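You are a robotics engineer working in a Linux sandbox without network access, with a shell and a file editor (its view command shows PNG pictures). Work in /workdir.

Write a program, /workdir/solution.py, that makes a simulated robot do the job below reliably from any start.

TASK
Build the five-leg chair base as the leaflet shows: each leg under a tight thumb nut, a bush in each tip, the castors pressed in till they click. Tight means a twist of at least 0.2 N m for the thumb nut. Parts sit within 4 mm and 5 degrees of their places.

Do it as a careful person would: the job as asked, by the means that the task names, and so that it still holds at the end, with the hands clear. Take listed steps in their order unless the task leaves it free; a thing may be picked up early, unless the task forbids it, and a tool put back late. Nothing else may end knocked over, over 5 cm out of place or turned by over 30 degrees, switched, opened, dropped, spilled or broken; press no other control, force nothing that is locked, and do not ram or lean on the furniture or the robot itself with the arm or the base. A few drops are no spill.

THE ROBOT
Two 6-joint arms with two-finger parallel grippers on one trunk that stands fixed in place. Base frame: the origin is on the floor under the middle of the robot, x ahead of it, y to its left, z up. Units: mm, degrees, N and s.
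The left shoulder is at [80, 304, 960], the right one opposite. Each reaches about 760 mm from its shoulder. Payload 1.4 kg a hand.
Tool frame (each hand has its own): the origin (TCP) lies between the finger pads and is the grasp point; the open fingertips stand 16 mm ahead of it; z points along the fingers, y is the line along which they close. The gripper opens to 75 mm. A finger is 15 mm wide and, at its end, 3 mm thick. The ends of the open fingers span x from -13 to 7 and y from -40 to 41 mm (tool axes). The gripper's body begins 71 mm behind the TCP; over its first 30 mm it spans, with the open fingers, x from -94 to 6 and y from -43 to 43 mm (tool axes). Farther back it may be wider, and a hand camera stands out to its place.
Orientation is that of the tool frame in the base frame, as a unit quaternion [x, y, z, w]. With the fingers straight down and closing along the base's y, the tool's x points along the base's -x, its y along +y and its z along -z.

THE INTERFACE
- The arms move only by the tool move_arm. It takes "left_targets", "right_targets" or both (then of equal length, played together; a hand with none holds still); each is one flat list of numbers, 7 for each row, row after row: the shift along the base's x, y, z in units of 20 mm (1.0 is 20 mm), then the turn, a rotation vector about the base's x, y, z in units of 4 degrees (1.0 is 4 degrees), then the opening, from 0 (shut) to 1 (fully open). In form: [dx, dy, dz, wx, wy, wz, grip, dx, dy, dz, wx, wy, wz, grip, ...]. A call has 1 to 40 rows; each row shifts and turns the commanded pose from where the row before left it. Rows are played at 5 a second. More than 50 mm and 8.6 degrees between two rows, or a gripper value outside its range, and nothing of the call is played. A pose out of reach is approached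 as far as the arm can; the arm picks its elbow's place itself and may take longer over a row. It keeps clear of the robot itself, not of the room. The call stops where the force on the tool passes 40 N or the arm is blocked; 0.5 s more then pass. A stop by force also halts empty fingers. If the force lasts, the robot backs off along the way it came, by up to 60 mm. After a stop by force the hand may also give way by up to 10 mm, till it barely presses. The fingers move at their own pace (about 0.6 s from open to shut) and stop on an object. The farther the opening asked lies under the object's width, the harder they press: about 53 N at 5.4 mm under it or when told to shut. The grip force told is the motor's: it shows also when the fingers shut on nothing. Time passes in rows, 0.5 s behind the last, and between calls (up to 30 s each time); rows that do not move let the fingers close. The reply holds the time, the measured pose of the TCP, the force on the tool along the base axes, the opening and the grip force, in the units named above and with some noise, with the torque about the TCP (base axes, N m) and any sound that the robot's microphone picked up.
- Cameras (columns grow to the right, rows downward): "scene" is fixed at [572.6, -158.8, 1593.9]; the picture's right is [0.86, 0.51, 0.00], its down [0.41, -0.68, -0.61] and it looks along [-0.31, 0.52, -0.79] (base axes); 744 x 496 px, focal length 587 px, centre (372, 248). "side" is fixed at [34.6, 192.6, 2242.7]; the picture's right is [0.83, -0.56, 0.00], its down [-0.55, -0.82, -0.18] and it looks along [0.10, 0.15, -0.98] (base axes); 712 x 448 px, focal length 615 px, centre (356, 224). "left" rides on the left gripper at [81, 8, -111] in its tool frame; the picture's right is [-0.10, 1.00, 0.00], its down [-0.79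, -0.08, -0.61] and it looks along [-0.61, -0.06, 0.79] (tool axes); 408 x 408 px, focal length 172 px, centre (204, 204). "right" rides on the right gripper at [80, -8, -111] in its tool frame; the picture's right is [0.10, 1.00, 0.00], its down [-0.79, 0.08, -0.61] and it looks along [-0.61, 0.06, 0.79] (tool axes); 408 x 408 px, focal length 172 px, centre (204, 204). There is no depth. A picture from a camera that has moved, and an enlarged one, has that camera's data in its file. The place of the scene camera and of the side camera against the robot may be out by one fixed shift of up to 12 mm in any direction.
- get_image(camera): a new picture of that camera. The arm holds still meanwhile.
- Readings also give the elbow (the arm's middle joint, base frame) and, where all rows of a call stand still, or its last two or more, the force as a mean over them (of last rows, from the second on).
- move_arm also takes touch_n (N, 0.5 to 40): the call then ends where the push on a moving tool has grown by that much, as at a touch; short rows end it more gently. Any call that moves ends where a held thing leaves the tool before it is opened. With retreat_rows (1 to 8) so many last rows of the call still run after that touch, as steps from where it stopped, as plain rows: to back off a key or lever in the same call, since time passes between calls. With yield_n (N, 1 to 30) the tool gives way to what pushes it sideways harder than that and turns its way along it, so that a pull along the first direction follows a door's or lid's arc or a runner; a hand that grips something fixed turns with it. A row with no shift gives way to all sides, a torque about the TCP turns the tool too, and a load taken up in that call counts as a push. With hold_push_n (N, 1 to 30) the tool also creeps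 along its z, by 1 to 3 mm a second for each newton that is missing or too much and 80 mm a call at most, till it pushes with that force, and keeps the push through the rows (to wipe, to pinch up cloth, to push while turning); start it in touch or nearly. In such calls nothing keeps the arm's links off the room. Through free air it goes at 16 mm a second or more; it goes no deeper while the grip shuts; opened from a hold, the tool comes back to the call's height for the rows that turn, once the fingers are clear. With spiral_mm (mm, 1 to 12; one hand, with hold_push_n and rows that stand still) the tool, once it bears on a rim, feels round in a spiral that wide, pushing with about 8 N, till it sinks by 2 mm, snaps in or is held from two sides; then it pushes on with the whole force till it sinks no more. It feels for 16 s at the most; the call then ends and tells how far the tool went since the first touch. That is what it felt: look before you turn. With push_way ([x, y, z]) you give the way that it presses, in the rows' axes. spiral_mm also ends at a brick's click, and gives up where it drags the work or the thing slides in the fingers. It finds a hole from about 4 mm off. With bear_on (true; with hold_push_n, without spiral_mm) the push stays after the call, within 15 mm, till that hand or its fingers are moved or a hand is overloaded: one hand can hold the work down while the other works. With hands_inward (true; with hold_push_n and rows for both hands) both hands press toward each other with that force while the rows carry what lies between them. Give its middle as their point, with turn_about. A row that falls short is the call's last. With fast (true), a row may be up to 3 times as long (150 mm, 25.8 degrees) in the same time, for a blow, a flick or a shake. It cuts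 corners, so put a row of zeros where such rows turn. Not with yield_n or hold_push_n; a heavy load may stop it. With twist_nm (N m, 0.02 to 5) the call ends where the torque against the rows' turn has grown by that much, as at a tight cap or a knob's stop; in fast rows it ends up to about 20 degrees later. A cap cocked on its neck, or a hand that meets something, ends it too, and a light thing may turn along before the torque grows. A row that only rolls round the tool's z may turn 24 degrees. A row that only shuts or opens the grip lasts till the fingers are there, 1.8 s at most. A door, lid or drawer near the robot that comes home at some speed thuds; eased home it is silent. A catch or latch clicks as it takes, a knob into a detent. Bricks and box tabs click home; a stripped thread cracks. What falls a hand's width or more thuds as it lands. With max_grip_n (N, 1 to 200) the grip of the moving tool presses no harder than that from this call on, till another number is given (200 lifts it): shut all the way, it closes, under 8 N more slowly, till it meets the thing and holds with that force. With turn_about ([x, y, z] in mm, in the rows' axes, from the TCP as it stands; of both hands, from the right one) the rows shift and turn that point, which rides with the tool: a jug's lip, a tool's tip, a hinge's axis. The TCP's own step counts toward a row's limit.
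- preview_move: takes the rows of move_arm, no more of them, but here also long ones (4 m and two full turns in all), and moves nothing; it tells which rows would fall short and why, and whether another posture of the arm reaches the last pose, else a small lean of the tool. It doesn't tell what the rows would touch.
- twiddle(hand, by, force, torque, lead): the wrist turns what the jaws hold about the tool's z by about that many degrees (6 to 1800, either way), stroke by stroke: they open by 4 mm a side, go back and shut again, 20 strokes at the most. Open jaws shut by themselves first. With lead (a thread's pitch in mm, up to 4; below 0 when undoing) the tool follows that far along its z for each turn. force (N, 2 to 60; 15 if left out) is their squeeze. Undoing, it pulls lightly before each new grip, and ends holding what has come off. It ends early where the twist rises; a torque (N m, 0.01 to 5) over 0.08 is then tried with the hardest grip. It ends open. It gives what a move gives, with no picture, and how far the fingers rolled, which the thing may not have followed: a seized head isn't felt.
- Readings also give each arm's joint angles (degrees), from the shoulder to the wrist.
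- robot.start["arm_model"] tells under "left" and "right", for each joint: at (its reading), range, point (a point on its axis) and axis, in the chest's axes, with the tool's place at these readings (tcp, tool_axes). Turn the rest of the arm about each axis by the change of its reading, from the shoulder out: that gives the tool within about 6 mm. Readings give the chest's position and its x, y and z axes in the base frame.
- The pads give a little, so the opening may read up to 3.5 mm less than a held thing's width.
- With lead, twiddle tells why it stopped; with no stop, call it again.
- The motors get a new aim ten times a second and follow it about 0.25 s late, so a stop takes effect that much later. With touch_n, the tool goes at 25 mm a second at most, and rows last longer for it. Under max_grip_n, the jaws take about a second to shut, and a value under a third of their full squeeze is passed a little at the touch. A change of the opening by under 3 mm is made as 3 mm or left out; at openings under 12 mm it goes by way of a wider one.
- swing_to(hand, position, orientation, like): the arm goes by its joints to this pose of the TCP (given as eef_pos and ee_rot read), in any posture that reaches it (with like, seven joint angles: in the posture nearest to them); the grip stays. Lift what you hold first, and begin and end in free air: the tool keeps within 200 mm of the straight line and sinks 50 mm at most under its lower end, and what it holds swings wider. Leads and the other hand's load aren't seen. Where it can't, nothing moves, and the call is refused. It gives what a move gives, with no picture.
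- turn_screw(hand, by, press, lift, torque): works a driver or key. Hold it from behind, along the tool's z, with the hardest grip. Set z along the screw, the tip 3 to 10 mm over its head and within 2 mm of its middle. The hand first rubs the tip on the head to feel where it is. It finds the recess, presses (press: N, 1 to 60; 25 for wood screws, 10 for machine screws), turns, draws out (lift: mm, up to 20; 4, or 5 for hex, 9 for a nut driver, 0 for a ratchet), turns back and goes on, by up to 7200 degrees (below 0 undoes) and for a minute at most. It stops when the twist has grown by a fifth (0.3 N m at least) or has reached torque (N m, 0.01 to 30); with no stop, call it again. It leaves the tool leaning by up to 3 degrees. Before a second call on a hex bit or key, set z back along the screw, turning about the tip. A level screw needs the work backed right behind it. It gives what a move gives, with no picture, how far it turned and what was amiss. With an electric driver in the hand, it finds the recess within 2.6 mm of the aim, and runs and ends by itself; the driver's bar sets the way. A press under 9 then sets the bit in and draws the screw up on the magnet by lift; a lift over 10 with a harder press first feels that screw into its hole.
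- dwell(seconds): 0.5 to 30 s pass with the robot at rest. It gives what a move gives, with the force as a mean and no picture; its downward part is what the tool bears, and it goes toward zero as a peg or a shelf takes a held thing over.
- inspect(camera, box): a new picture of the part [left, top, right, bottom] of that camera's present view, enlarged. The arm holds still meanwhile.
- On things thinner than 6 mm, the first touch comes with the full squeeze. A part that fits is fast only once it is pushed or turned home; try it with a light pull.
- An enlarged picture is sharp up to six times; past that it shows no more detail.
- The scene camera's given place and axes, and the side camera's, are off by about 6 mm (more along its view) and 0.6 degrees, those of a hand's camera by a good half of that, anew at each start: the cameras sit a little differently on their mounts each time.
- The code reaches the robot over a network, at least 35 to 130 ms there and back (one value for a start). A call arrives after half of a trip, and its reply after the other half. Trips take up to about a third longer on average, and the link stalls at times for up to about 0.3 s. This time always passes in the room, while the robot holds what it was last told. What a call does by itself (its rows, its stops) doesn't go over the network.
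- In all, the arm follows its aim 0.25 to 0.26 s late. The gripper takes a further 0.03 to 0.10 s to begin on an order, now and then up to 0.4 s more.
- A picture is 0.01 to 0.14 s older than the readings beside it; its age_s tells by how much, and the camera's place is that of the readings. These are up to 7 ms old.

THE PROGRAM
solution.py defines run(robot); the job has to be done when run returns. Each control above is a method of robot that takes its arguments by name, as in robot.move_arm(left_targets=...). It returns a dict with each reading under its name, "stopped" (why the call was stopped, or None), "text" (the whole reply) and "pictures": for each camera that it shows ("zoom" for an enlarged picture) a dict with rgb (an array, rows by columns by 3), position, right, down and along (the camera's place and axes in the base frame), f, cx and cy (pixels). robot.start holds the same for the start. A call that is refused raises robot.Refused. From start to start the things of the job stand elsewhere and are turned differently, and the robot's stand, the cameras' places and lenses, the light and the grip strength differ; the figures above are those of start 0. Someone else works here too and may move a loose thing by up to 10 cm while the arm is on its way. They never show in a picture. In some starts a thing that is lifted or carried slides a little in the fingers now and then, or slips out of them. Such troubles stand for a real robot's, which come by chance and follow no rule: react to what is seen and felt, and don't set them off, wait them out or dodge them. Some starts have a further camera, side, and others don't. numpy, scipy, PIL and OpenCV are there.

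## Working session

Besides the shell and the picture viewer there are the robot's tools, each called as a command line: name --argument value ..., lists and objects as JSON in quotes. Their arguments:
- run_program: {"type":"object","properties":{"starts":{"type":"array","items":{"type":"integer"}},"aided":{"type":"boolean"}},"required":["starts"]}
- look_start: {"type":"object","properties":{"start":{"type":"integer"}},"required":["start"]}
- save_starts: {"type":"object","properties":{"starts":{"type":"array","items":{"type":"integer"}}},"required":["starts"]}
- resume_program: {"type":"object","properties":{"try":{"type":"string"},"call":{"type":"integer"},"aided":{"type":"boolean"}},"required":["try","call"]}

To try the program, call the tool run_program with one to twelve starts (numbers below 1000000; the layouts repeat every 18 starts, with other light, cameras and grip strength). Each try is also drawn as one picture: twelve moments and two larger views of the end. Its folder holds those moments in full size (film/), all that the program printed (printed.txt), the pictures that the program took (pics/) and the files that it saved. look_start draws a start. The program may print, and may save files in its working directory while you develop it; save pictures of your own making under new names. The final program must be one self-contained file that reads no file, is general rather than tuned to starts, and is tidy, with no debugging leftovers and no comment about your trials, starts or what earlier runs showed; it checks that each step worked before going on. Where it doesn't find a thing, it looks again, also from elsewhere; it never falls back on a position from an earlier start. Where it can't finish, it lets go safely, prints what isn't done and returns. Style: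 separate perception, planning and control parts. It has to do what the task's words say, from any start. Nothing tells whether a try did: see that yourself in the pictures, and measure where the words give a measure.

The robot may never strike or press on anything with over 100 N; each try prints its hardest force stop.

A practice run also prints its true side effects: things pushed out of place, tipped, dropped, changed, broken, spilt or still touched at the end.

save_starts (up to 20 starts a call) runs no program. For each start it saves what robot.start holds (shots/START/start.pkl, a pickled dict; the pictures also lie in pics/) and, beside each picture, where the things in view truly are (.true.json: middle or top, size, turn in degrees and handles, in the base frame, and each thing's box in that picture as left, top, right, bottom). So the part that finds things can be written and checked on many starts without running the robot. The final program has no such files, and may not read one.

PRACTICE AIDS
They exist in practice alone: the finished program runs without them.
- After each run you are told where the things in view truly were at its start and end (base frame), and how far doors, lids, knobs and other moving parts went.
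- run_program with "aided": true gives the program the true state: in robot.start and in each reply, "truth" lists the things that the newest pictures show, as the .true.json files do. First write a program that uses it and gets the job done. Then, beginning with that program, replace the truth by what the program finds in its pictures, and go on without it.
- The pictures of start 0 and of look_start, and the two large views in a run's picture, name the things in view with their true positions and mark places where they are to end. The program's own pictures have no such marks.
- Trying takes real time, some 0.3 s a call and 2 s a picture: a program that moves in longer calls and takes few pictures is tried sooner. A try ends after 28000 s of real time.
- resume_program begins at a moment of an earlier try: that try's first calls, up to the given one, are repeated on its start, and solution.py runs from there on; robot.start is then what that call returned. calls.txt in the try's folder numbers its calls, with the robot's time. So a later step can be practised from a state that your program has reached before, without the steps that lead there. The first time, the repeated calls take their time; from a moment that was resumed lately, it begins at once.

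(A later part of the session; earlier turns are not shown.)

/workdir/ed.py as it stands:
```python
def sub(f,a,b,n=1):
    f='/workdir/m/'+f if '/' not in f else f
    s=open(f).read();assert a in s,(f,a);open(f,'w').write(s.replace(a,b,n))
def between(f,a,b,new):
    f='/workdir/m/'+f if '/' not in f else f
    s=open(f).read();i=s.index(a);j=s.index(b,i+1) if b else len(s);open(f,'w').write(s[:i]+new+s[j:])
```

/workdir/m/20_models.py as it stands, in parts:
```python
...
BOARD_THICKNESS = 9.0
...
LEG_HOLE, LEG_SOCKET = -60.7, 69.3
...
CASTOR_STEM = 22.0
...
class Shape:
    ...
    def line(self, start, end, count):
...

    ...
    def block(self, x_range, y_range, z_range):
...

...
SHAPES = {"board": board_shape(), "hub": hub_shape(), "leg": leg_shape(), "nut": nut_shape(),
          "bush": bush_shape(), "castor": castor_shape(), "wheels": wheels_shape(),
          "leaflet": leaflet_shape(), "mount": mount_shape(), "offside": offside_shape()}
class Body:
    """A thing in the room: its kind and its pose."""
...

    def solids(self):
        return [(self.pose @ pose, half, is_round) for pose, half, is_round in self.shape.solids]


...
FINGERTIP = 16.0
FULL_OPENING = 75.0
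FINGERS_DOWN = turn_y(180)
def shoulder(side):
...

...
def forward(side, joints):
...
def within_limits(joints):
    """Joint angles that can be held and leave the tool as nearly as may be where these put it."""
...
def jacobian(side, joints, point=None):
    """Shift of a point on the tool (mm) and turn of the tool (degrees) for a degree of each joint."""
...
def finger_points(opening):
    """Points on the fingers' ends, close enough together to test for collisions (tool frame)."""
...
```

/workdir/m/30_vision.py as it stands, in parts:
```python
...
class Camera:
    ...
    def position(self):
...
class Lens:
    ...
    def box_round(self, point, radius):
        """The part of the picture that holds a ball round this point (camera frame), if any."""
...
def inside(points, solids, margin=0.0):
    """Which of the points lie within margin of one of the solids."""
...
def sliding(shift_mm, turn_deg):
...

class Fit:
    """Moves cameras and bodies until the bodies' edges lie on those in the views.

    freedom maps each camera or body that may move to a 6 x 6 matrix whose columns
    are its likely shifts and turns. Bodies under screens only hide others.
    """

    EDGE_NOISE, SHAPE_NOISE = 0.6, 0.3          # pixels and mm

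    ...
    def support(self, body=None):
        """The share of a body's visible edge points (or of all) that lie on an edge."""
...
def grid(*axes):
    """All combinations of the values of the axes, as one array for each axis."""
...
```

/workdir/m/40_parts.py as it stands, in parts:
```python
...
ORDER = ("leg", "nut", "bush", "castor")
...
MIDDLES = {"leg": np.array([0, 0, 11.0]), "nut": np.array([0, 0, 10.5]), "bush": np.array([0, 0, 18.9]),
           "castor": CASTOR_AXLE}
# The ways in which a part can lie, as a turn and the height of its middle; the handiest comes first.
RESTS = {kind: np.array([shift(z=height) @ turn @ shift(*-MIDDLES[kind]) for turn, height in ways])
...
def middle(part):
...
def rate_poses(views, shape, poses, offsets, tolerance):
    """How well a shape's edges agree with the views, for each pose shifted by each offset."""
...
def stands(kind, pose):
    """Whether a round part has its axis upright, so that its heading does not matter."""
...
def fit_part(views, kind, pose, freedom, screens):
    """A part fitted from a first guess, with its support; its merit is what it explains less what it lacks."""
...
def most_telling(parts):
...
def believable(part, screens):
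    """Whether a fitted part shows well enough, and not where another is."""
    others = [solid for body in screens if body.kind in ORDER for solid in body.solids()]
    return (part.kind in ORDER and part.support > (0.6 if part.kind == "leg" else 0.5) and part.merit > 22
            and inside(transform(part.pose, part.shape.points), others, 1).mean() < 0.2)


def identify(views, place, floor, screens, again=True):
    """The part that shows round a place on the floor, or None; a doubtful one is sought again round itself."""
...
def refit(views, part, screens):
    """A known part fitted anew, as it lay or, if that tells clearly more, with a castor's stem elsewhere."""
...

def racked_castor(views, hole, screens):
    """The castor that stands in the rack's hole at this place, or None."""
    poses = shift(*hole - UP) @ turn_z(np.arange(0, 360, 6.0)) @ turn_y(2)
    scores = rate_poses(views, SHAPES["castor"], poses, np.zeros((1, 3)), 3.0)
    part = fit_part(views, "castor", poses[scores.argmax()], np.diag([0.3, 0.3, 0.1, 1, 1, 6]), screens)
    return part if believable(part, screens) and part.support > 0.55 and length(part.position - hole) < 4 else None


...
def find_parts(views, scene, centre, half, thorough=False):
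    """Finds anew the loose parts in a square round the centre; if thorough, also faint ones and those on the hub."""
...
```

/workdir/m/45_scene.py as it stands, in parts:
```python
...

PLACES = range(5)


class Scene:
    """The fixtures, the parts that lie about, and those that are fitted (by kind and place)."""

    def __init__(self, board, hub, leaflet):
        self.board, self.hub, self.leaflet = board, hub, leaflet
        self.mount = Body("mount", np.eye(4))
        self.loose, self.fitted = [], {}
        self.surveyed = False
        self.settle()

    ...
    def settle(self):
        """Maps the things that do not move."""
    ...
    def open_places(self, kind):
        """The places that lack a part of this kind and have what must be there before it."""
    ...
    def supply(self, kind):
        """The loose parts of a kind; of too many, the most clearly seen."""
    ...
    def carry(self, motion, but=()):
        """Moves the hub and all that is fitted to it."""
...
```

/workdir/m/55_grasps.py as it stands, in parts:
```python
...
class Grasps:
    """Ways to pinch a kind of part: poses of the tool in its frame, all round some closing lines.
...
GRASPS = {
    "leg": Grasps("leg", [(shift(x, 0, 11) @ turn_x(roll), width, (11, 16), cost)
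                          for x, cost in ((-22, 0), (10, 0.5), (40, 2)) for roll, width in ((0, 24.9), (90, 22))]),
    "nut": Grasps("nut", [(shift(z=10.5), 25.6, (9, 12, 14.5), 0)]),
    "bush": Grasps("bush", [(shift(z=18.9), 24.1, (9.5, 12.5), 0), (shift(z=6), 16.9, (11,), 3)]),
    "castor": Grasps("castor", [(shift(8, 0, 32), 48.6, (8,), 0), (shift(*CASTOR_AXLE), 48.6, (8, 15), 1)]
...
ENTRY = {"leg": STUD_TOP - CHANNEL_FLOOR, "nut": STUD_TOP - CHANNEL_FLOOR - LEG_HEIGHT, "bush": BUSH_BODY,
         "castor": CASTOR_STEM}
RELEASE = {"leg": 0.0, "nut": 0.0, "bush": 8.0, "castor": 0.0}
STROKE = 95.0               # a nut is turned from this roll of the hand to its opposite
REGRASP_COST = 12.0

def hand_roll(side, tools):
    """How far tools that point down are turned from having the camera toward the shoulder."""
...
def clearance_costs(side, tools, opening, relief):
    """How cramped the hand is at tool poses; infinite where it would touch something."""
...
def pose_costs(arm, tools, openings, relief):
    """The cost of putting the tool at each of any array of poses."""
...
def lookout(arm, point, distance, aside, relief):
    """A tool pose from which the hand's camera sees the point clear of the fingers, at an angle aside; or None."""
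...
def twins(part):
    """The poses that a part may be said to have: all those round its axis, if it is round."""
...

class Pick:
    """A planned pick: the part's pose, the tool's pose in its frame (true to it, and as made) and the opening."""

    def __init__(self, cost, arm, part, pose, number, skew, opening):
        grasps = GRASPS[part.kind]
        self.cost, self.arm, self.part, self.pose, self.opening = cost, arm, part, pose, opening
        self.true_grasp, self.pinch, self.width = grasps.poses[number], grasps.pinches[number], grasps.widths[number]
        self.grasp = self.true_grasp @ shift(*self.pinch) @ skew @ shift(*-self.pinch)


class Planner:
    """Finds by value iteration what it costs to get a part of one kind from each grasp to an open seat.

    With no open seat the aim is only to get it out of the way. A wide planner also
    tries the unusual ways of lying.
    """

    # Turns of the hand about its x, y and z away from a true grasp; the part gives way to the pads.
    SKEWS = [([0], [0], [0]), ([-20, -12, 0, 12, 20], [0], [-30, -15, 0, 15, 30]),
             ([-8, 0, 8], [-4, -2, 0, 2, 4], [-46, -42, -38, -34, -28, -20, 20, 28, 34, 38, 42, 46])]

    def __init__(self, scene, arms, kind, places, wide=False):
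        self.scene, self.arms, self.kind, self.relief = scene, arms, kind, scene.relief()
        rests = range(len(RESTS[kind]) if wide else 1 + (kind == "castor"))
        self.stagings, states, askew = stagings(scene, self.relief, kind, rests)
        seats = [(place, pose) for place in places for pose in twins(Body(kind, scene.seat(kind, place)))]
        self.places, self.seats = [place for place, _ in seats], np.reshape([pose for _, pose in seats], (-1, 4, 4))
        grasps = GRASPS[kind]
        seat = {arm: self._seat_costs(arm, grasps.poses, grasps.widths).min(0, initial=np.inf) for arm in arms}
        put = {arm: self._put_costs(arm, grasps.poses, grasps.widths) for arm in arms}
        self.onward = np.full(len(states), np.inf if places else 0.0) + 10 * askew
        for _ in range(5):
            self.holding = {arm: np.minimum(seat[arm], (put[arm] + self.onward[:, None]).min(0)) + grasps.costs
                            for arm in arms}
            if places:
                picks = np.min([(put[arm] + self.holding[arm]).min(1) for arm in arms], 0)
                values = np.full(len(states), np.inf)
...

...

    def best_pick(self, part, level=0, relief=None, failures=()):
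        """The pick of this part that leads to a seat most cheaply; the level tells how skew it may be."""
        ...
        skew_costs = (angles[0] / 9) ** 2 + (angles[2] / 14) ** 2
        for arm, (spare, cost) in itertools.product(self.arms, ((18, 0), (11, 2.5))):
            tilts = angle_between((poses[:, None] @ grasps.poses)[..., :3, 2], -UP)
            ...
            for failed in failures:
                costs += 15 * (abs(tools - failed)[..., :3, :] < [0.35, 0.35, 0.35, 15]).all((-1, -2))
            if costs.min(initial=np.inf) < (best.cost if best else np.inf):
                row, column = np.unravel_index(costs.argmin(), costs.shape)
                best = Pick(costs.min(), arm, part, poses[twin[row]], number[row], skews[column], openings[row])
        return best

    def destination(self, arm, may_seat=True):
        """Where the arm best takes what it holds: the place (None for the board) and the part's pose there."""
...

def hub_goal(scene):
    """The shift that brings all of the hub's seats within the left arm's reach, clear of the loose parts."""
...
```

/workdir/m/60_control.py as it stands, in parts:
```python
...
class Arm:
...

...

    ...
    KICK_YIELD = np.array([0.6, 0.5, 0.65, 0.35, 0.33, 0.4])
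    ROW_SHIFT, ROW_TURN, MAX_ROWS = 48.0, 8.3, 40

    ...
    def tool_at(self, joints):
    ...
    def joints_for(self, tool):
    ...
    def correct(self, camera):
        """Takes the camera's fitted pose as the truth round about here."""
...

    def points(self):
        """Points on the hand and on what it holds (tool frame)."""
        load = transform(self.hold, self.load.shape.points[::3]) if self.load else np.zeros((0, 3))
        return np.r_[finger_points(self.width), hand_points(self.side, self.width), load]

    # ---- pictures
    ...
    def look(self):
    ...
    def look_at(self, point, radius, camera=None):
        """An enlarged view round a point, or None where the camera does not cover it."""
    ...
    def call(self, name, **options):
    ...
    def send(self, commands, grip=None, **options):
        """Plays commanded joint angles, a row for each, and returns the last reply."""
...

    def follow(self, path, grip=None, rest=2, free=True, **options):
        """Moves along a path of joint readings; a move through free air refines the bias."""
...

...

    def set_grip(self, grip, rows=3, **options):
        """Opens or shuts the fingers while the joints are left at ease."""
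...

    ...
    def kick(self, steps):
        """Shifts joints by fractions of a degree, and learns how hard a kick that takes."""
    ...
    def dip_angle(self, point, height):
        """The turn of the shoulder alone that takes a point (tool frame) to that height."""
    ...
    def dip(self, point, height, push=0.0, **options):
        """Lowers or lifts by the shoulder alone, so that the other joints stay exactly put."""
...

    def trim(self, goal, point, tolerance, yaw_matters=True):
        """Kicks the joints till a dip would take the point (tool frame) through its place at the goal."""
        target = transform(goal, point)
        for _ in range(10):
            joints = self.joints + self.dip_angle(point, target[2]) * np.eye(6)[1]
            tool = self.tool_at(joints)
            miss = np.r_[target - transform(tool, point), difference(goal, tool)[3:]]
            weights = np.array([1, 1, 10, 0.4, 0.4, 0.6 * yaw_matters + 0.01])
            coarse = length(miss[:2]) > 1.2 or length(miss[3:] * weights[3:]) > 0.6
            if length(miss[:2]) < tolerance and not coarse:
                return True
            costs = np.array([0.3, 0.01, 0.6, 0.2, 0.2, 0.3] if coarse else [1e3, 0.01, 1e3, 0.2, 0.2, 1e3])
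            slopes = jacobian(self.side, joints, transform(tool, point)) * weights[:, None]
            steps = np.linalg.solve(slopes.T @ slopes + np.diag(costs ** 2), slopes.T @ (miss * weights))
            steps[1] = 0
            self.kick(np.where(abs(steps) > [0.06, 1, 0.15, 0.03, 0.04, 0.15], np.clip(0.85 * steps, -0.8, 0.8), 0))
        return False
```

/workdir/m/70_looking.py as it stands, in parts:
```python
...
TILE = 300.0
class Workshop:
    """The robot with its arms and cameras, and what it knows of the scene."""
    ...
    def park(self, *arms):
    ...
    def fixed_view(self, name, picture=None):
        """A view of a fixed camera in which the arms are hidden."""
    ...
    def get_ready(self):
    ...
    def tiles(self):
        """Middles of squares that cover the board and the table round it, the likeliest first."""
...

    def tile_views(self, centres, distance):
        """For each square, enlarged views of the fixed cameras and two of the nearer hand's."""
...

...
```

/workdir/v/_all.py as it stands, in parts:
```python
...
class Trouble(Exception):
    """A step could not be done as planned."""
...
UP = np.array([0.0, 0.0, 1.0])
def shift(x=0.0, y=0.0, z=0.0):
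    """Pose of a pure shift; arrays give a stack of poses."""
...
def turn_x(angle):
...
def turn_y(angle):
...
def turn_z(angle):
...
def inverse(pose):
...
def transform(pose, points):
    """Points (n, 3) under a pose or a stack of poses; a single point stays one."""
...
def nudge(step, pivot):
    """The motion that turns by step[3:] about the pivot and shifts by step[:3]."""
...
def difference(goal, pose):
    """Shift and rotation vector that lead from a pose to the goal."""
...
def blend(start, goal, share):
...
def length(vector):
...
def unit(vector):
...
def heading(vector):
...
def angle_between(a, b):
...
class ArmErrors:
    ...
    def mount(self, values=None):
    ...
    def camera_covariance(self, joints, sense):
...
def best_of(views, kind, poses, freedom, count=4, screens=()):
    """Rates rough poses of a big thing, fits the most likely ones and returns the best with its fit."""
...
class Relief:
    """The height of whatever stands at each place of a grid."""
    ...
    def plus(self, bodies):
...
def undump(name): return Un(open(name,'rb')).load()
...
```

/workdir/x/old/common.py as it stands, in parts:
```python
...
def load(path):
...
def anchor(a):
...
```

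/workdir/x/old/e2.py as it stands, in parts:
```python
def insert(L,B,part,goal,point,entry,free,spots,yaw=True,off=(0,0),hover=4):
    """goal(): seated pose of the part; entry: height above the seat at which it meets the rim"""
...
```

```bash
cd /workdir && python - <<'E'
from ed import *
# ---------------- models / vision helpers
sub('30_vision.py','class Fit:','''def hinged(frame, origin, spreads):
    """The freedom of a body with this origin to shift along and turn about the axes of a frame."""
    axes = frame[:3, :3]
    levers = np.radians(np.cross(axes.T, origin - frame[:3, 3])).T
    return np.block([[axes, levers], [np.zeros((3, 3)), axes]]) * spreads


class Fit:''')
sub('20_models.py','''    def solids(self):
        return [(self.pose''','''    def points(self):
        return transform(self.pose, self.shape.points)

    def solids(self):
        return [(self.pose''')
sub('40_parts.py','inside(transform(part.pose, part.shape.points), others, 1)','inside(part.points(), others, 1)')
sub('40_parts.py','def racked_castor(','''def held_part(views, kind, tool, holds, screens):
    """The part in the fingers, from guesses at its pose in the tool frame; if they fit badly, from a search."""
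    def fitted(hold, spreads):
        pose = tool @ hold
        for some in (views[:1], views[1:] if kind != "leg" else views)[:len(views)]:
            part = fit_part(some, kind, pose, hinged(pinch, pose[:3, 3], spreads), screens)
            pose = part.pose
        return part

    pinch = tool @ shift(z=10)
    part = most_telling(fitted(hold, [1.5, 1, 1, 0.5, 1.5, 0.5]) for hold in holds)
    if part.support < 0.7:
        x, z = grid(*[np.arange(-12, 12.1, 2.0)] * 2)
        offsets = np.c_[x, 0 * x, z] @ tool[:3, :3].T
        spins = np.arange(-180, 180, 6.0) if kind != "leg" else np.arange(-30, 31, 2.0)
        poses = pinch @ turn_y(spins) @ inverse(pinch) @ tool @ holds[0]
        scores = rate_poses(views[-1:], SHAPES[kind], poses, offsets, 2.5) - abs(spins[:, None]) / 30
        pose, offset = np.unravel_index(scores.argmax(), scores.shape)
        other = fitted(inverse(tool) @ shift(*offsets[offset]) @ poses[pose], [3, 1.5, 3, 3, 5, 3])
        return other if other.merit > part.merit + 10 else part
    return part


def racked_castor(''')
sub('45_scene.py','''        self.loose, self.fitted = [], {}
''','''        self.loose, self.fitted = [], {}
        self.slack = set()          # places whose nut is on its stud but not yet tight
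''')
# ---------------- planner
between('55_grasps.py','class Pick:','class Planner:','''class Pick:
    """A planned pick: the tool's pose, the opening, and the part's pose in the tool frame once the pads bear."""

    def __init__(self, planner, cost, arm, part, pose, number, skew, opening):
        grasps = GRASPS[part.kind]
        self.planner, self.cost, self.arm, self.part, self.opening = planner, cost, arm, part, opening
        self.pinch, self.width = grasps.pinches[number], grasps.widths[number]
        self.hold, self.twin = inverse(grasps.poses[number]), inverse(part.pose) @ pose
        self.tools = (pose @ grasps.poses[number] @ shift(*self.pinch) @ skew @ shift(*-self.pinch))[None]


''')
between('55_grasps.py','    # Turns of the hand about its x, y and z','    def __init__(self, scene, arms, kind','''    # Turns of the hand about its x and z away from a true grasp; the part gives way to the pads.
    SKEWS = {False: ([0], [0]), True: ([-20, -12, 0, 12, 20], [-30, -15, 0, 15, 30])}

''')
between('55_grasps.py','    def best_pick(','        for arm, (spare','''    def best_pick(self, part, skewed=False, relief=None, failures=()):
        """The pick of this part that leads to a seat most cheaply, if there is one."""
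        grasps, poses, best = GRASPS[self.kind], twins(part), None
        leans, rolls = grid(*map(np.array, self.SKEWS[skewed]))
        skews, skew_costs = turn_x(leans) @ turn_z(rolls), (leans / 9) ** 2 + (rolls / 14) ** 2
''')
sub('55_grasps.py','''            if costs.min(initial=np.inf) < (best.cost if best else np.inf):''','''            if costs.min(initial=np.inf) < (best.cost if best else HOPELESS):''')
sub('55_grasps.py','best = Pick(costs.min(), arm,','best = Pick(self, costs.min(), arm,')
sub('55_grasps.py','REGRASP_COST = 12.0','REGRASP_COST, HOPELESS = 12.0, 150.0')
between('55_grasps.py','def hub_goal(',None,'''class Drag:
    """A planned pull with the shut fingertips on a part that is too far off for a pinch."""

    opening = 0.0

    def __init__(self, arm, part, tools):
        self.arm, self.part, self.tools = arm, part, tools


def plan_drag(arms, part, relief):
    """The drag that brings the part nearest to an arm, if there is one; the relief is without the part."""
    outline, drag, least = part.points(), None, np.inf
    top = np.r_[outline[:, :2].mean(0), outline[:, 2].max()]
    arm = min(arms, key=lambda arm: length(top - shoulder(arm.side)))
    away = unit((top - shoulder(arm.side)) * [1, 1, 0])
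    tilt, roll, beyond = grid(np.arange(30, 68, 1.5), np.arange(-100, 101, 10.0), np.arange(0, 16.1, 2))
    turns = turn_z(heading(away)) @ turn_y(-tilt) @ turn_z(roll) @ FINGERS_DOWN
    tips = transform(turns, finger_points(0)[:8])
    lowest = tips[np.arange(len(tips)), tips[..., 2].argmin(1)]
    tools = shift(*(top + beyond[:, None] * away - lowest).T) @ turns
    costs = pose_costs(arm, tools, 0.0, relief) - 1.5 * beyond
    tools, costs = tools[np.isfinite(costs)], costs[np.isfinite(costs)]
    for turn, distance in itertools.product(np.arange(-75, 76, 15.0), (20, 35, 50)):
        moves = np.linspace(0, -distance, 4)[:, None] * transform(turn_z(turn), away)
        if len(tools) and relief.top(outline + moves[1:, None], 2).max() < outline[:, 2].min() + 3:
            paths = shift(*moves.T) @ tools[:, None]
            totals = costs + pose_costs(arm, paths[:, 1:], 0.0, relief).mean(1) + 0.4 * moves[-1] @ away
            if totals.min() < least:
                drag, least = Drag(arm, part, paths[totals.argmin()]), totals.min()
    return drag


def next_move(scene, planner, part, failures, depth=0):
    """The pick of a part, or else what has to come first: a drag, or the pick of a part that is in the way."""
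    arms, others = planner.arms, [other for other in scene.loose if other is not part]
    move = planner.best_pick(part, True, None, failures)
    if move or depth > 2:
        return move
    wanted = planner.best_pick(part, True, scene.relief(without=others))
    if not wanted:
        move = plan_drag(arms, part, scene.relief(without=[part]))
        wanted = None if move else plan_drag(arms, part, scene.relief(without=scene.loose))
    if wanted:
        near = [other for other in others if length(other.position - part.position) < 300]
        clashing = [other for other in near if np.isinf(
            clearance_costs(wanted.arm.side, wanted.tools, wanted.opening, Relief(0.0).plus([other]))).any()]
        for other in sorted(clashing or near, key=lambda other: length(other.position - part.position))[:2]:
            move = move or next_move(scene, Planner(scene, arms, other.kind, [], True), other, failures, depth + 1)
    return move


def choose_move(scene, arms, kind, failures):
    """What is best done next to get a part of this kind fitted; the plain ways are tried first."""
    for wide in (False, True):
        planner = Planner(scene, arms, kind, scene.open_places(kind), wide)
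        for skewed in (False, True):
            picks = [pick for part in scene.supply(kind) if (pick := planner.best_pick(part, skewed, None, failures))]
            if picks:
                return min(picks, key=lambda pick: pick.cost)
    moves = (next_move(scene, planner, part, failures) for part in scene.supply(kind))
    return next((move for move in moves if move), None)


def hub_goal(scene):
    """The shift that brings all of the hub's seats within the left arm's reach, clear of the loose parts."""
    away = (scene.hub.position - shoulder("left")) * [1, 1, 0]
    needed = np.clip(length(away), 365, 408) - length(away)
    if abs(needed) < 12:
        return None
    relief, outline = Relief(0.0).plus(scene.loose), scene.hub.points()
    turns = np.arange(-30, 31, 10.0)
    moves = transform(turn_z(turns), unit(away)) * needed / np.cos(np.radians(turns))[:, None]
    touched = [(relief.top(outline + move * np.linspace(0.2, 1, 5)[:, None, None], 6) > 0).sum() for move in moves]
    return moves[np.argmin(touched + abs(turns) / 10)]


def hub_grasp(scene, arm):
    """The tool pose at which the arm pinches the ring in the middle of the hub."""
    tilt, roll, height = grid(np.arange(0, 41, 4.0), np.arange(-30, 31, 6.0), np.arange(42, 47, 1.0))
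    tools = (shift(*scene.hub.position) @ shift(z=height) @ turn_z(heading(scene.hub.position - shoulder(arm.side)) + roll)
             @ turn_y(-tilt) @ FINGERS_DOWN @ shift(-Grasps.PAD_MIDDLE, 0, -12))
    costs = pose_costs(arm, tools, 70.0, scene.relief()) + 2 * height + abs(roll) / 15
    if np.isinf(costs.min()):
        raise Trouble("the hub cannot be reached")
    return tools[costs.argmin()]
''')
# ---------------- arm
sub('60_control.py','''    ROW_SHIFT,''','''    STIFFNESS = np.array([80.0, 80.0, 80.0, 40.0, 10.0, 10.0])      # N m / rad
    ROW_SHIFT,''')
between('60_control.py','    def follow(self','    def set_grip(','''    def anchor(self):
        """Sets the command anew to where the arm is."""
        goal = forward(self.side, within_limits(self.joints + self.bias))
        self.call("swing_to", hand=self.side, position=goal[:3, 3].tolist(), like=np.insert(self.joints, 2, 0).tolist(),
                  orientation=Rotation.from_matrix(goal[:3, :3]).as_quat().tolist())
        self.command = goal

    def lead(self, force, point=None):
        """How far the joints' commands must run ahead for a point on the tool (base frame) to push so."""
        return np.degrees(np.degrees(jacobian(self.side, self.joints, point)[:3].T @ force) / 1000 / self.STIFFNESS)

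    def go(self, path, grip=None, rest=2, force=None, **options):
        """Moves along a path of joint readings; one through free air (with no force) refines the bias."""
        commands, joints, run = [], self.joints, np.zeros(6)
        ahead = self.bias + (0 if force is None else self.lead(force))
        for target in path:
            step, joints = target - joints, target
            self.sense = np.clip(self.sense + step / 0.1, -1, 1)
            run = np.where(run * step < 0, 0, run) + step
            commands.append(target + ahead + self.LAG * np.clip(run / 0.1, -1, 1))
        self._must(self.send(commands + commands[-1:] * rest, grip, **options))
        if force is None and rest >= 2:
            self.bias = self.bias + 0.4 * (abs(run) > 1.2) * np.clip(joints - self.joints, -0.8, 0.8)

    def _must(self, reply):
        if reply["stopped"]:
            raise Trouble(f"the {self.side} arm stopped: {reply['stopped']}")

    def lift(self, height, step=8.0):
        self.go(self.line(shift(z=height) @ self.tool, step))

    def push(self, goal, force, point=None, step=6.0):
        """One step toward the goal, pushing with that force on whatever is in the way."""
        start = self.tool
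        joints = self.joints_for(blend(start, goal, step / max(length(goal[:3, 3] - start[:3, 3]), step)))
        ways = np.sign(joints - self.joints) * (abs(joints - self.joints) > 0.3)
        self.sense = np.where(ways, ways, self.sense)
        return self.send([joints + self.bias + self.LAG * ways + self.lead(force, point)] * 3)

''')
between('60_control.py','    def trim(self',None,'''    def trim(self, goal, point, tolerance, yaw_matters=True):
        """Kicks the joints till a dip would take the point (tool frame) to its place at the goal; returns how often."""
        target = transform(goal, point)
        for kicks in range(10):
            joints = self.joints + self.dip_angle(point, target[2]) * np.eye(6)[1]
            tool = self.tool_at(joints)
            miss = np.r_[target - transform(tool, point), difference(goal, tool)[3:]]
            weights = np.array([1, 1, 10, 0.4, 0.4, 0.6 * yaw_matters + 0.01])
            coarse = length(miss[:2]) > 1.2 or length(miss[3:] * weights[3:]) > 0.6
            if length(miss[:2]) < tolerance and not coarse:
                break
            costs = np.array([0.3, 0.01, 0.6, 0.2, 0.2, 0.3] if coarse else [1e3, 0.01, 1e3, 0.2, 0.2, 1e3])
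            slopes = jacobian(self.side, joints, transform(tool, point)) * weights[:, None]
            steps = np.linalg.solve(slopes.T @ slopes + np.diag(costs ** 2), slopes.T @ (miss * weights))
            steps[1] = 0
            self.kick(np.where(abs(steps) > [0.06, 1, 0.15, 0.03, 0.04, 0.15], np.clip(0.85 * steps, -0.8, 0.8), 0))
        return kicks
''')
# ---------------- looking
between('70_looking.py','    def tile_views(',None,'''    def survey(self, centres, half=TILE / 2, distance=380.0, asides=(-17, 17), thorough=False):
        """Finds the loose parts in squares round the centres, from the fixed cameras and the nearer hand's."""
        views = []
        self.park(*self.arms.values())
        for centre, (name, (lens, camera)) in itertools.product(centres, self.fixed.items()):
            box = lens.box_round(transform(inverse(camera.pose), centre), 1.36 * half)
            if box:
                views.append(self.fixed_view(name, self.robot.inspect(camera=name, box=box)["pictures"]["zoom"]))
        for centre, aside in itertools.product(centres, asides):
            arm = min(self.arms.values(), key=lambda arm: length(centre - shoulder(arm.side)))
            tool = lookout(arm, centre, distance, aside, self.scene.relief())
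            if tool is not None:
                self.travel(arm, tool, FULL_OPENING)
                wide = self.observe(arm)[0][0]
                views.append(arm.look_at(centre, 1.15 * half, wide.camera) or wide)
        for centre in centres:
            find_parts(views, self.scene, centre, half, thorough)
        self.scene.surveyed = True

    # ---- close looks

    def observe(self, arm, free=None, spots=()):
        """Fits the hand's camera and the free bodies to a wide view and to close ones of the spots."""
        scene, free = self.scene, free or {}
        wide = arm.look()
        views = [wide] + [view for view in (arm.look_at(*spot, wide.camera) for spot in spots) if view]
        freedom = {wide.camera: np.linalg.cholesky(arm.errors.camera_covariance(arm.joints, arm.sense)), **free}
        bodies = list({body: None for body in [scene.board, scene.hub, *free]})
        screens, hub_before = [scene.mount, *scene.bodies()], scene.hub.pose
        if arm.load:
            screens.append(Body(arm.load.kind, arm.tool @ arm.hold))
        fit = Fit([wide], bodies, freedom, screens=screens)
        if spots:
            fit = Fit(views, bodies, freedom, (10, 7, 5, 3, 2, 2), screens)
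        scene.carry(scene.hub.pose @ inverse(hub_before), but=bodies)
        arm.correct(wide.camera)
        return views, fit

    def recheck(self, arm, part):
        """Looks at a loose part from close by and notes what is truly there; tells whether it is this part."""
        scene, before = self.scene, part.pose
        free = {part: sliding(4, 0 if stands(part.kind, part.pose) else 5)}
        views, _ = self.observe(arm, free, [(middle(part), SIZES[part.kind] + 12)])
        views = views if part.kind == "leg" else views[-1:]
        scene.loose.remove(part)
        screens = [scene.mount, *scene.bodies()]
        found = refit(views, part, screens)
        if found.support < 0.7:
            floor = Relief(scene.level - BOARD_THICKNESS).plus([scene.board])
            place = transform(before, [LEG_HOLE, 0, 0] if part.kind == "leg" else MIDDLES[part.kind])
            other = identify(views, np.r_[place[:2], floor.top(place)], floor, screens)
            if other and other.merit > 1.15 * found.merit + 5:
                found = other
        if not believable(found, screens):
            return False
        if found.kind == part.kind:
            part.pose, part.merit, found = found.pose, max(part.merit, found.merit), part
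        scene.loose.append(found)
        return found is part

    def measure_hold(self, arm, views, guesses=()):
        """Notes how the part lies in the fingers."""
        part = held_part(views, arm.load.kind, arm.tool, list(guesses) or [arm.hold], self.scene.bodies())
        if part.support < 0.45:
            raise Trouble(f"the {part.kind} does not show in the fingers")
        arm.hold = inverse(arm.tool) @ part.pose

    def load_spot(self, arm):
        return transform(arm.tool @ arm.hold, MIDDLES[arm.load.kind]), SIZES[arm.load.kind] + 8

    def watch_seat(self, arm, kind, place, free=None):
        """Looks closely at a seat, with what is fitted there, and at the part in the fingers."""
        scene = self.scene
        bearers = [scene.fitted[other, place] for other in BEARERS[kind]]
        spots = [(transform(scene.seat(kind, place), TIPS[kind]) + (ENTRY[kind] + 8) * UP, 30)]
        spots += [self.load_spot(arm)] if arm.load and kind == "castor" else []
        free = {scene.hub: sliding(2, 1), **{body: sliding(1.5, body.kind == "leg") for body in bearers}, **(free or {})}
        views, fit = self.observe(arm, free, spots)
        if arm.load:
            self.measure_hold(arm, views)
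        return fit

    def relocate_hub(self, arm):
        """Finds the hub again, near where it is thought to be, from the hand above it."""
        scene, hub = self.scene, self.scene.hub
        x, y, turn = grid(np.arange(-30, 31, 5.0), np.arange(-30, 31, 5.0), np.arange(-35, 36, 1.5))
        poses = shift(x, y) @ hub.pose @ turn_z(turn)
        found, fit = best_of([arm.look()], "hub", poses, sliding(8, 3), 4, scene.bodies()[2:])
        if fit.support() < 0.5:
            raise Trouble("the hub does not show where it should")
        scene.carry(found.pose @ inverse(hub.pose))
        self.observe(arm, {hub: sliding(3, 2)})
''')
sub('40_parts.py','# The ways in which a part can lie','''SIZES = {"leg": 90.0, "nut": 15.0, "bush": 20.0, "castor": 50.0}       # of a ball round the middle
# The ways in which a part can lie''')
sub('45_scene.py','PLACES = range(5)\n','''PLACES = range(5)
BEARERS = {"leg": (), "nut": ("leg",), "bush": ("leg",), "castor": ("leg", "bush")}
# The point of a part that meets the stud or enters the hole first.
TIPS = {"leg": np.array([LEG_HOLE, 0, 0]), "nut": np.zeros(3), "bush": np.zeros(3), "castor": -CASTOR_STEM * UP}
''')
E
cat > m/75_skills.py <<'E'


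# =============================================================================
# Control: handling the parts
# =============================================================================

FULL_GRIP, LIGHT_GRIP = 200, 14     # N
TIGHT = 0.5                         # N m as the motors read it, which leaves room for their friction
PITCH = 1.25
NUT_GRASP = 19.5                    # height of the TCP over the foot of a nut that is being turned


def about_upright(point, angle):
    return nudge(np.array([0, 0, 0, 0, 0, angle]), point)


class Fitter:
    """Picks parts up, puts them down and fits them; each step is checked, and a failed one raises Trouble."""

    def __init__(self, shop):
        self.shop, self.scene = shop, shop.scene

    # ---- loose parts

    def _approach(self, move):
        """Looks at the part from over the move's first tool pose; returns how it lies off the plan, if not by much."""
        arm, part, planned = move.arm, move.part, move.part.pose
        tips = transform(move.tools[0], finger_points(move.opening))[:, 2].min()
        self.shop.travel(arm, shift(z=part.points()[:, 2].max() - tips + 16) @ move.tools[0], move.opening)
        if not self.shop.recheck(arm, part):
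            raise Trouble(f"the {part.kind} is not where it was")
        offset = difference(part.pose, planned)
        return part.pose @ inverse(planned) if length(offset[:3]) < 6 and length(offset[3:]) < 8 else None

    @staticmethod
    def _lower(arm, tool, point):
        """Takes the tool straight down to a pose, with the least error at that point (tool frame)."""
        arm.go(arm.line(shift(z=3) @ tool, 6))
        if transform(arm.tool, point)[2] > transform(tool, point)[2] + 9:
            raise Trouble("the hand met something on its way down")
        arm.trim(tool, point, 1.2)
        arm.dip(point, transform(tool, point)[2])

    def take(self, pick):
        """Picks a part up; False if it lies so differently that the pick must be planned anew."""
        arm, part, motion = pick.arm, pick.part, self._approach(pick)
        if motion is None:
            return False
        self._lower(arm, motion @ pick.tools[0], pick.pinch)
        arm.set_grip(0, max_grip_n=FULL_GRIP)
        if not -5 < arm.width - pick.width < 8:
            raise Trouble(f"the fingers missed the {part.kind}")
        as_it_lay = inverse(arm.tool) @ part.pose @ pick.twin
        slip = difference(as_it_lay @ inverse(pick.hold) @ shift(*pick.pinch), shift(*pick.pinch))
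        squared = nudge(slip * [1, 0, 1, 0, 1, 0], pick.pinch) @ pick.hold
        self.scene.loose.remove(part)
        arm.load, arm.hold = part, squared
        arm.lift(32, 5)
        views, _ = self.shop.observe(arm, spots=[self.shop.load_spot(arm)])
        self.shop.measure_hold(arm, views, [squared, shift(y=-slip[1]) @ as_it_lay])
        return True

    def _let_go(self, arm, lift):
        part, part.pose = arm.load, arm.tool @ arm.hold
        arm.set_grip(0, 2)
        arm.load = None
        arm.set_grip(arm.width + (10 if part in self.scene.fitted.values() else 16))
        arm.lift(lift)

    def put_down(self, arm, pose):
        part = arm.load
        self.shop.travel(arm, shift(z=16) @ pose @ inverse(arm.hold))
        views, _ = self.shop.observe(arm, spots=[self.shop.load_spot(arm)])
        self.shop.measure_hold(arm, views)
        self._lower(arm, pose @ inverse(arm.hold), transform(arm.hold, MIDDLES[part.kind]))
        self.scene.loose.append(part)
        self._let_go(arm, 40)
        if not self.shop.recheck(arm, part):
            raise Trouble(f"the {part.kind} did not stay where it was put")

    def drag(self, drag):
        """Bears lightly on a part with the shut fingertips and pulls it along."""
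        arm, part, motion = drag.arm, drag.part, self._approach(drag)
        if motion is None:
            return
        start = shift(*transform(motion, middle(part)) - middle(part)) @ drag.tools[0]
        way, tip = drag.tools[-1, :3, 3] - drag.tools[0, :3, 3], FINGERTIP * UP
        arm.go(arm.line(shift(z=4) @ start, 5))
        arm.trim(start, tip, 1.5, False)
        arm.dip(tip, transform(start, tip)[2] - 2, push=3)
        arm.go(arm.line(shift(*way) @ arm.tool, 3), force=1.5 * unit(way) - 3 * UP)
        part.pose = shift(*way) @ part.pose
        arm.lift(30)
        if not self.shop.recheck(arm, part):
            raise Trouble(f"the {part.kind} did not follow the fingers")

    # ---- the hub

    def shift_hub(self, arm, way):
        """Slides the hub with its jig by its ring, pulling no harder than it takes."""
        scene, shop = self.scene, self.shop
        shop.travel(arm, shift(z=35) @ hub_grasp(scene, arm), 70)
        shop.observe(arm, {scene.hub: sliding(3, 1)}, [(scene.hub.position + 45 * UP, 60)])
        self._lower(arm, hub_grasp(scene, arm), 12 * UP)
        arm.set_grip(0, max_grip_n=FULL_GRIP)
        start, force = arm.tool, 8.0
        for _ in range(40):
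            rest = start[:3, 3] + way - arm.tool[:3, 3]
            if rest @ unit(way) < 6 or arm.width < 50:
                break
            arm.push(shift(*way) @ start, force * unit(rest * [1, 1, 0]), step=10)
            if length(start[:3, 3] + way - arm.tool[:3, 3]) > length(rest) - 3:
                force = min(force + 3, 32)
        arm.set_grip(0, 2)
        scene.carry(shift(*(arm.tool[:3, 3] - start[:3, 3]) * [1, 1, 0]))
        arm.set_grip(70)
        arm.lift(60)
        shop.relocate_hub(arm)

    # ---- fitting

    def fit(self, arm, place, pose):
        """Brings the part in the fingers home at a place; pose is the one of its twins that suits the hand."""
        scene, part = self.scene, arm.load
        kind, twin = part.kind, inverse(scene.seat(part.kind, place)) @ pose

        def goal(height):
            return shift(z=height) @ scene.seat(kind, place) @ twin @ inverse(arm.hold)

        self.shop.travel(arm, goal(ENTRY[kind] + 16))
        for aside in (0, 0, 1.3, -1.3, 2.6, -2.6):
            if self._enter(arm, place, goal, aside):
                break
            arm.go(arm.line(goal(ENTRY[kind] + 8), 4))
        else:
            raise Trouble(f"the {kind} does not find its way in")
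        if kind == "nut":
            scene.fitted[kind, place], arm.load = part, None
            scene.slack.add(place)
            return self._screw_down(arm, place)
        if not self._sink(arm, place, goal, RELEASE[kind], 3, 9) and kind == "leg":
            raise Trouble("the leg does not sink into its channel")
        if kind == "castor":
            self._press_home(arm, place, goal)
        scene.fitted[kind, place] = part
        self._let_go(arm, 30 + 20 * (kind == "castor"))
        self._verify(arm, kind, place)

    def _height(self, arm, place):
        """How far the tip of the part in the fingers is above where it is to end."""
        kind = arm.load.kind
        return (transform(arm.tool @ arm.hold, TIPS[kind]) - transform(self.scene.seat(kind, place), TIPS[kind]))[2]

    def _enter(self, arm, place, goal, aside):
        """Lines the part up just over its stud or hole, aside along the camera's view, and lowers it in."""
        kind = arm.load.kind
        for _ in range(5):
            self.shop.watch_seat(arm, kind, place)
            tip = transform(arm.hold, TIPS[kind])
            sight = transform(arm.tool, tip) - (arm.tool @ arm.errors.mount())[:3, 3]
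            target = shift(*aside * unit(sight * [1, 1, 0])) @ goal(ENTRY[kind])
            miss = transform(target, tip) - transform(arm.tool, tip)
            if length(miss[:2]) > 6 or not -7.5 < miss[2] < -1.5:
                arm.go(arm.line(shift(z=4) @ target, 4))
            elif arm.trim(target, tip, 0.6, kind == "leg") == 0:
                break
        arm.dip(tip, transform(target, tip)[2] - 3, push=2)
        return self._sink(arm, place, goal, ENTRY[kind] - (2.6 if kind == "nut" else 5.5), 2, 3)

    def _sink(self, arm, place, goal, height, force, steps):
        """Pushes the part gently down to that height over its seat; tells whether it got there."""
        for _ in range(steps):
            if self._height(arm, place) < height + 0.8:
                break
            tip = transform(arm.tool @ arm.hold, TIPS[arm.load.kind])
            arm.push(goal(height - 2), -force * UP, tip if arm.load.kind != "leg" else None)
        return self._height(arm, place) < max(height + 0.8, 3.5)

    def _press_home(self, arm, place, goal):
        """Presses a castor in ever harder till it clicks."""
        for force in (6, 10, 14, 18, 22, 26, 30, 33, 36):
            reply = arm.push(goal(-1), -force * UP, (arm.tool @ arm.hold)[:3, 3])
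            if "heard" in reply["text"] and "snap" in reply["text"]:
                return
            if reply["stopped"]:
                break
        raise Trouble("the castor does not click")

    def _verify(self, arm, kind, place):
        """Checks that a part that was let go sits at its seat; one that sits elsewhere counts as loose again."""
        scene, part = self.scene, self.scene.fitted[kind, place]
        part.pose = scene.seat(kind, place)
        spreads = {"leg": [1, 1, 0.1, 0.1, 0.1, 1.5], "castor": [0.5, 0.5, 3, 1, 1, 5]}.get(kind, [0.5, 0.5, 3, 0, 0, 0])
        fit = self.shop.watch_seat(arm, kind, place, {part: np.diag(spreads)})
        offset = difference(part.pose, scene.seat(kind, place))
        if fit.support(part) < 0.5 or length(offset[:3]) > 3.5:
            del scene.fitted[kind, place]
            scene.loose += [part] if fit.support(part) >= 0.5 else []
            raise Trouble(f"the {kind} does not sit at its place")
        if kind != "leg":
            part.pose = scene.seat(kind, place)

    # ---- nuts

    def _nut_hand(self, arm, place, height, roll):
        """Tool poses for turning a nut whose foot is at that height over its seat."""
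        seat = self.scene.seat("nut", place)[:3, 3]
        return (shift(*seat + (height + NUT_GRASP) * UP) @ turn_z(heading(seat - shoulder(arm.side)) + roll)
                @ FINGERS_DOWN @ shift(-Grasps.PAD_MIDDLE))

    def _regrip(self, arm, place, height, roll, grip):
        arm.set_grip(38, 2)
        now = hand_roll(arm.side, arm.tool)
        rolls = np.linspace(now, roll, int(abs(roll - now) / 8) + 2)[1:]
        arm.go(arm.joints_for(self._nut_hand(arm, place, height, rolls)))
        arm.set_grip(0, max_grip_n=grip)
        if not 20 < arm.width < 30:
            raise Trouble("the fingers missed the nut on its stud")

    def _stroke(self, arm, place, sink=0.0):
        """Turns the nut down as far as the wrist goes, and returns by how much it should have sunk."""
        stud, start = self.scene.seat("nut", place)[:3, 3], arm.tool
        angle = STROKE + hand_roll(arm.side, start)
        travel = angle / 360 * PITCH
        tools = [shift(z=-(travel + sink) * share) @ about_upright(stud, -angle * share) @ start
                 for share in np.linspace(0, 1, int(abs(angle) / 8) + 2)[1:]]
        arm.go(arm.joints_for(np.array(tools)), force=np.zeros(3))
        return travel

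    def _screw_down(self, arm, place, height=8.0):
        """Runs a nut down with a light grip, which slips when it bears, and tightens it with a hard one."""
        nut, twists = self.scene.fitted["nut", place], []
        nut.pose = shift(z=height) @ self.scene.seat("nut", place)
        arm.set_grip(0, max_grip_n=LIGHT_GRIP)
        while height > -1.5:
            height -= self._stroke(arm, place, 2.0 * (not twists))
            twists.append(arm.moment[2])
            if len(twists) > 2 and height < 3.5 and twists[-1] > np.median(twists[:-1]) + 0.09:
                break
            self._regrip(arm, place, max(height, 0), STROKE, LIGHT_GRIP)
        self._tighten(arm, place)
        arm.set_grip(0, 2)
        arm.set_grip(40)
        arm.lift(30)
        self.scene.slack.discard(place)
        self._verify(arm, "nut", place)

    def _tighten(self, arm, place):
        stud = self.scene.seat("nut", place)[:3, 3]
        for _ in range(8):
            self._regrip(arm, place, 0, 30, FULL_GRIP)
            for lead in itertools.chain((3, 5, 7, 8, 9), itertools.repeat(10, 10)):
                arm.send([arm.joints_for(about_upright(stud, -lead) @ arm.tool) + arm.bias] * 4)
                if arm.moment[2] > TIGHT and lead >= 7:
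                    return
                if hand_roll(arm.side, arm.tool) < -60:
                    break
        raise Trouble("the nut does not get tight")

    def resume_nut(self, arm, place):
        """Goes on with a nut that was left slack on its stud."""
        scene, nut = self.scene, self.scene.fitted["nut", place]
        self.shop.travel(arm, self._nut_hand(arm, place, 35, STROKE), 38)
        rated = []
        for height in (0, 3, 6, 9):
            views, _ = self.shop.observe(arm, spots=[(nut.position, 30)]) if not rated else (views, None)
            pose = shift(z=height) @ scene.seat("nut", place)
            rated.append(fit_part(views[-1:], "nut", pose, np.diag([0.5, 0.5, 2, 0, 0, 0]), scene.bodies()))
        found = most_telling(rated)
        if found.support < 0.5:
            scene.slack.discard(place)
            del scene.fitted["nut", place]
            raise Trouble("the nut is not on its stud")
        height = max(found.position[2] - scene.seat("nut", place)[2, 3], 0)
        self._lower(arm, self._nut_hand(arm, place, height, STROKE), 9 * UP)
        self._screw_down(arm, place, height)
E
cat > m/80_job.py <<'E'


# =============================================================================
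# The job
# =============================================================================

class Job:
    """Fits the parts kind by kind, and gets back to a known state after each trouble."""

    MOVES = 30          # at most, for each kind of part

    def __init__(self, robot):
        self.robot, self.shop = robot, Workshop(robot)
        self.arms = list(self.shop.arms.values())
        self.scene = self.fitter = None
        self.failures, self.searches = [], 0

    def do(self):
        shop = self.shop
        shop.get_ready()
        self.scene, self.fitter = shop.scene, Fitter(shop)
        shop.survey(shop.tiles())
        self.place_hub()
        for kind in ORDER:
            self.fit_all(kind)

    def place_hub(self):
        for _ in range(4):
            way = hub_goal(self.scene)
            if way is not None:
                self.attempt(self.fitter.shift_hub, self.shop.arms["left"], way)

    def fit_all(self, kind):
        scene = self.scene
        for _ in range(self.MOVES):
            if kind == "nut" and scene.slack:
                self.attempt(self.fitter.resume_nut, self.shop.arms["left"], min(scene.slack))
            elif not scene.open_places(kind):
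                return
            elif move := choose_move(scene, self.arms, kind, self.failures):
                if not self.attempt(self.carry_out, move):
                    self.failures.append(move.tools[0])
            elif not self.search():
                return

    def carry_out(self, move):
        if isinstance(move, Drag):
            return self.fitter.drag(move)
        origin = move.part.pose @ move.twin
        if self.fitter.take(move):
            move.planner.relief = self.scene.relief()
            place, pose = move.planner.destination(move.arm)
            if place is None:
                self.fitter.put_down(move.arm, origin if pose is None else pose)
            else:
                self.fitter.fit(move.arm, place, pose)

    def search(self):
        """Looks over the whole table again, each time from elsewhere; False when there is no other way to look."""
        ways = [(300.0, (-30, 30)), (240.0, (-35, 0, 35))]
        if self.searches >= len(ways):
            return False
        distance, asides = ways[self.searches]
        self.searches += 1
        self.shop.survey(self.shop.tiles(), TILE / 2, distance, asides, thorough=True)
        return True

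    def attempt(self, step, *arguments):
        try:
            step(*arguments)
            return True
        except (Trouble, self.robot.Refused) as trouble:
            print(f"trouble: {trouble}")
            self.recover()
            return False

    def recover(self):
        """Frees the hands, and looks again round where they were."""
        for arm in self.arms:
            if arm.side in self.shop.parked:
                continue
            place = arm.tool[:3, 3]
            arm.anchor()
            if arm.load and arm.width < 5:
                arm.load = None
            if not arm.load:
                arm.set_grip(arm.width + 12)
            arm.lift(50)
            if arm.load:
                planner = Planner(self.scene, [arm], arm.load.kind, [], True)
                self.fitter.put_down(arm, planner.destination(arm, False)[1])
            self.shop.survey([np.r_[place[:2], self.scene.level]], 130.0, 330.0)

    def finish(self):
        self.shop.park(*self.arms)
        for kind in ORDER:
            lacking = len(PLACES) - sum(key[0] == kind for key in self.scene.fitted)
            if lacking:
                print(f"not done: {lacking} of the five {kind} parts")


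def run(robot):
    job = Job(robot)
    try:
        job.do()
    except (Trouble, robot.Refused) as trouble:
        print(f"gave up: {trouble}")
    job.finish()
E
cat > t10.py <<'E'
from dev import *
import time
def gd(arm,T):
    q=arm.errors.joints_for(T);return '%s t%.0f J5%+.0f J6%+.0f el%.0f'%(arm.side[0],angle_between(T[:3,2],-UP),q[4]-90,q[5],q[2])
for s in map(int,sys.argv[1:]):
    W=undump(f'v/world{s}.pkl');S=W.scene;S.settle();arms=list(W.arms.values());t=time.time()
    S.loose=[p for k in ORDER for p in S.supply(k)]
    m=hub_goal(S);print('==',s,end=' ')
    if m is not None: print(gd(arms[0],hub_grasp(S,arms[0])),end=' ');S.carry(shift(*m))
    for kind in ORDER:
        for n in range(22):
            if not S.open_places(kind): break
            if not S.supply(kind):
                for pl_ in S.open_places(kind): S.fitted[kind,pl_]=Body(kind,S.seat(kind,pl_));print('fake',kind,end=' ')
                break
            p=choose_move(S,arms,kind,[])
            if not p:
                print('\n  STUCK',[(kind,middle(q).round()) for q in S.supply(kind)]);S.loose=[q for q in S.loose if q.kind!=kind];continue
            a=p.arm
            if isinstance(p,Drag):
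                w=p.tools[-1,:3,3]-p.tools[0,:3,3];print('\n  DRAG',p.part.kind,middle(p.part)[:2].round(),w[:2].round(),gd(a,p.tools[0]),end=' ');p.part.pose=shift(*w)@p.part.pose;continue
            txt='\n  %s%s %s c%.0f %s'%('ASIDE ' if not p.planner.places else '',p.part.kind,middle(p.part)[:2].round(),p.cost,gd(a,p.tools[0]))
            a.hold=p.hold;a.width=p.width;S.loose.remove(p.part);p.planner.relief=S.relief()
            place,pose=p.planner.destination(a);p.part.pose=pose
            if os.environ.get('V') or not p.planner.places or p.cost>45: print(txt,'->',place if place is not None else (middle(p.part)[:2].round().tolist(),round(angle_between(pose[:3,2],UP))),gd(a,pose@inverse(p.hold)),end=' ')
            if place is None: S.loose.append(p.part)
            else: S.fitted[p.part.kind,place]=p.part
        print(kind,n,end='; ')
    print(' %.0fs'%(time.time()-t),flush=True)
E
export OMP_NUM_THREADS=1; python t10.py 22
```

```text
== 22 l t16 J5-2 J6-12 el91 leg 7; 
  DRAG nut [748. -24.] [-19.  -7.] r t63 J5+5 J6-83 el27 
  DRAG nut [729. -32.] [-20. -46.] r t62 J5+5 J6-63 el23 nut 9; bush 5; 
  DRAG castor [221. 148.] [-11.  17.] l t30 J5-4 J6+50 el159 
  STUCK [('castor', array([211., 165., 775.]))]
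fake castor castor 9;  31s
```

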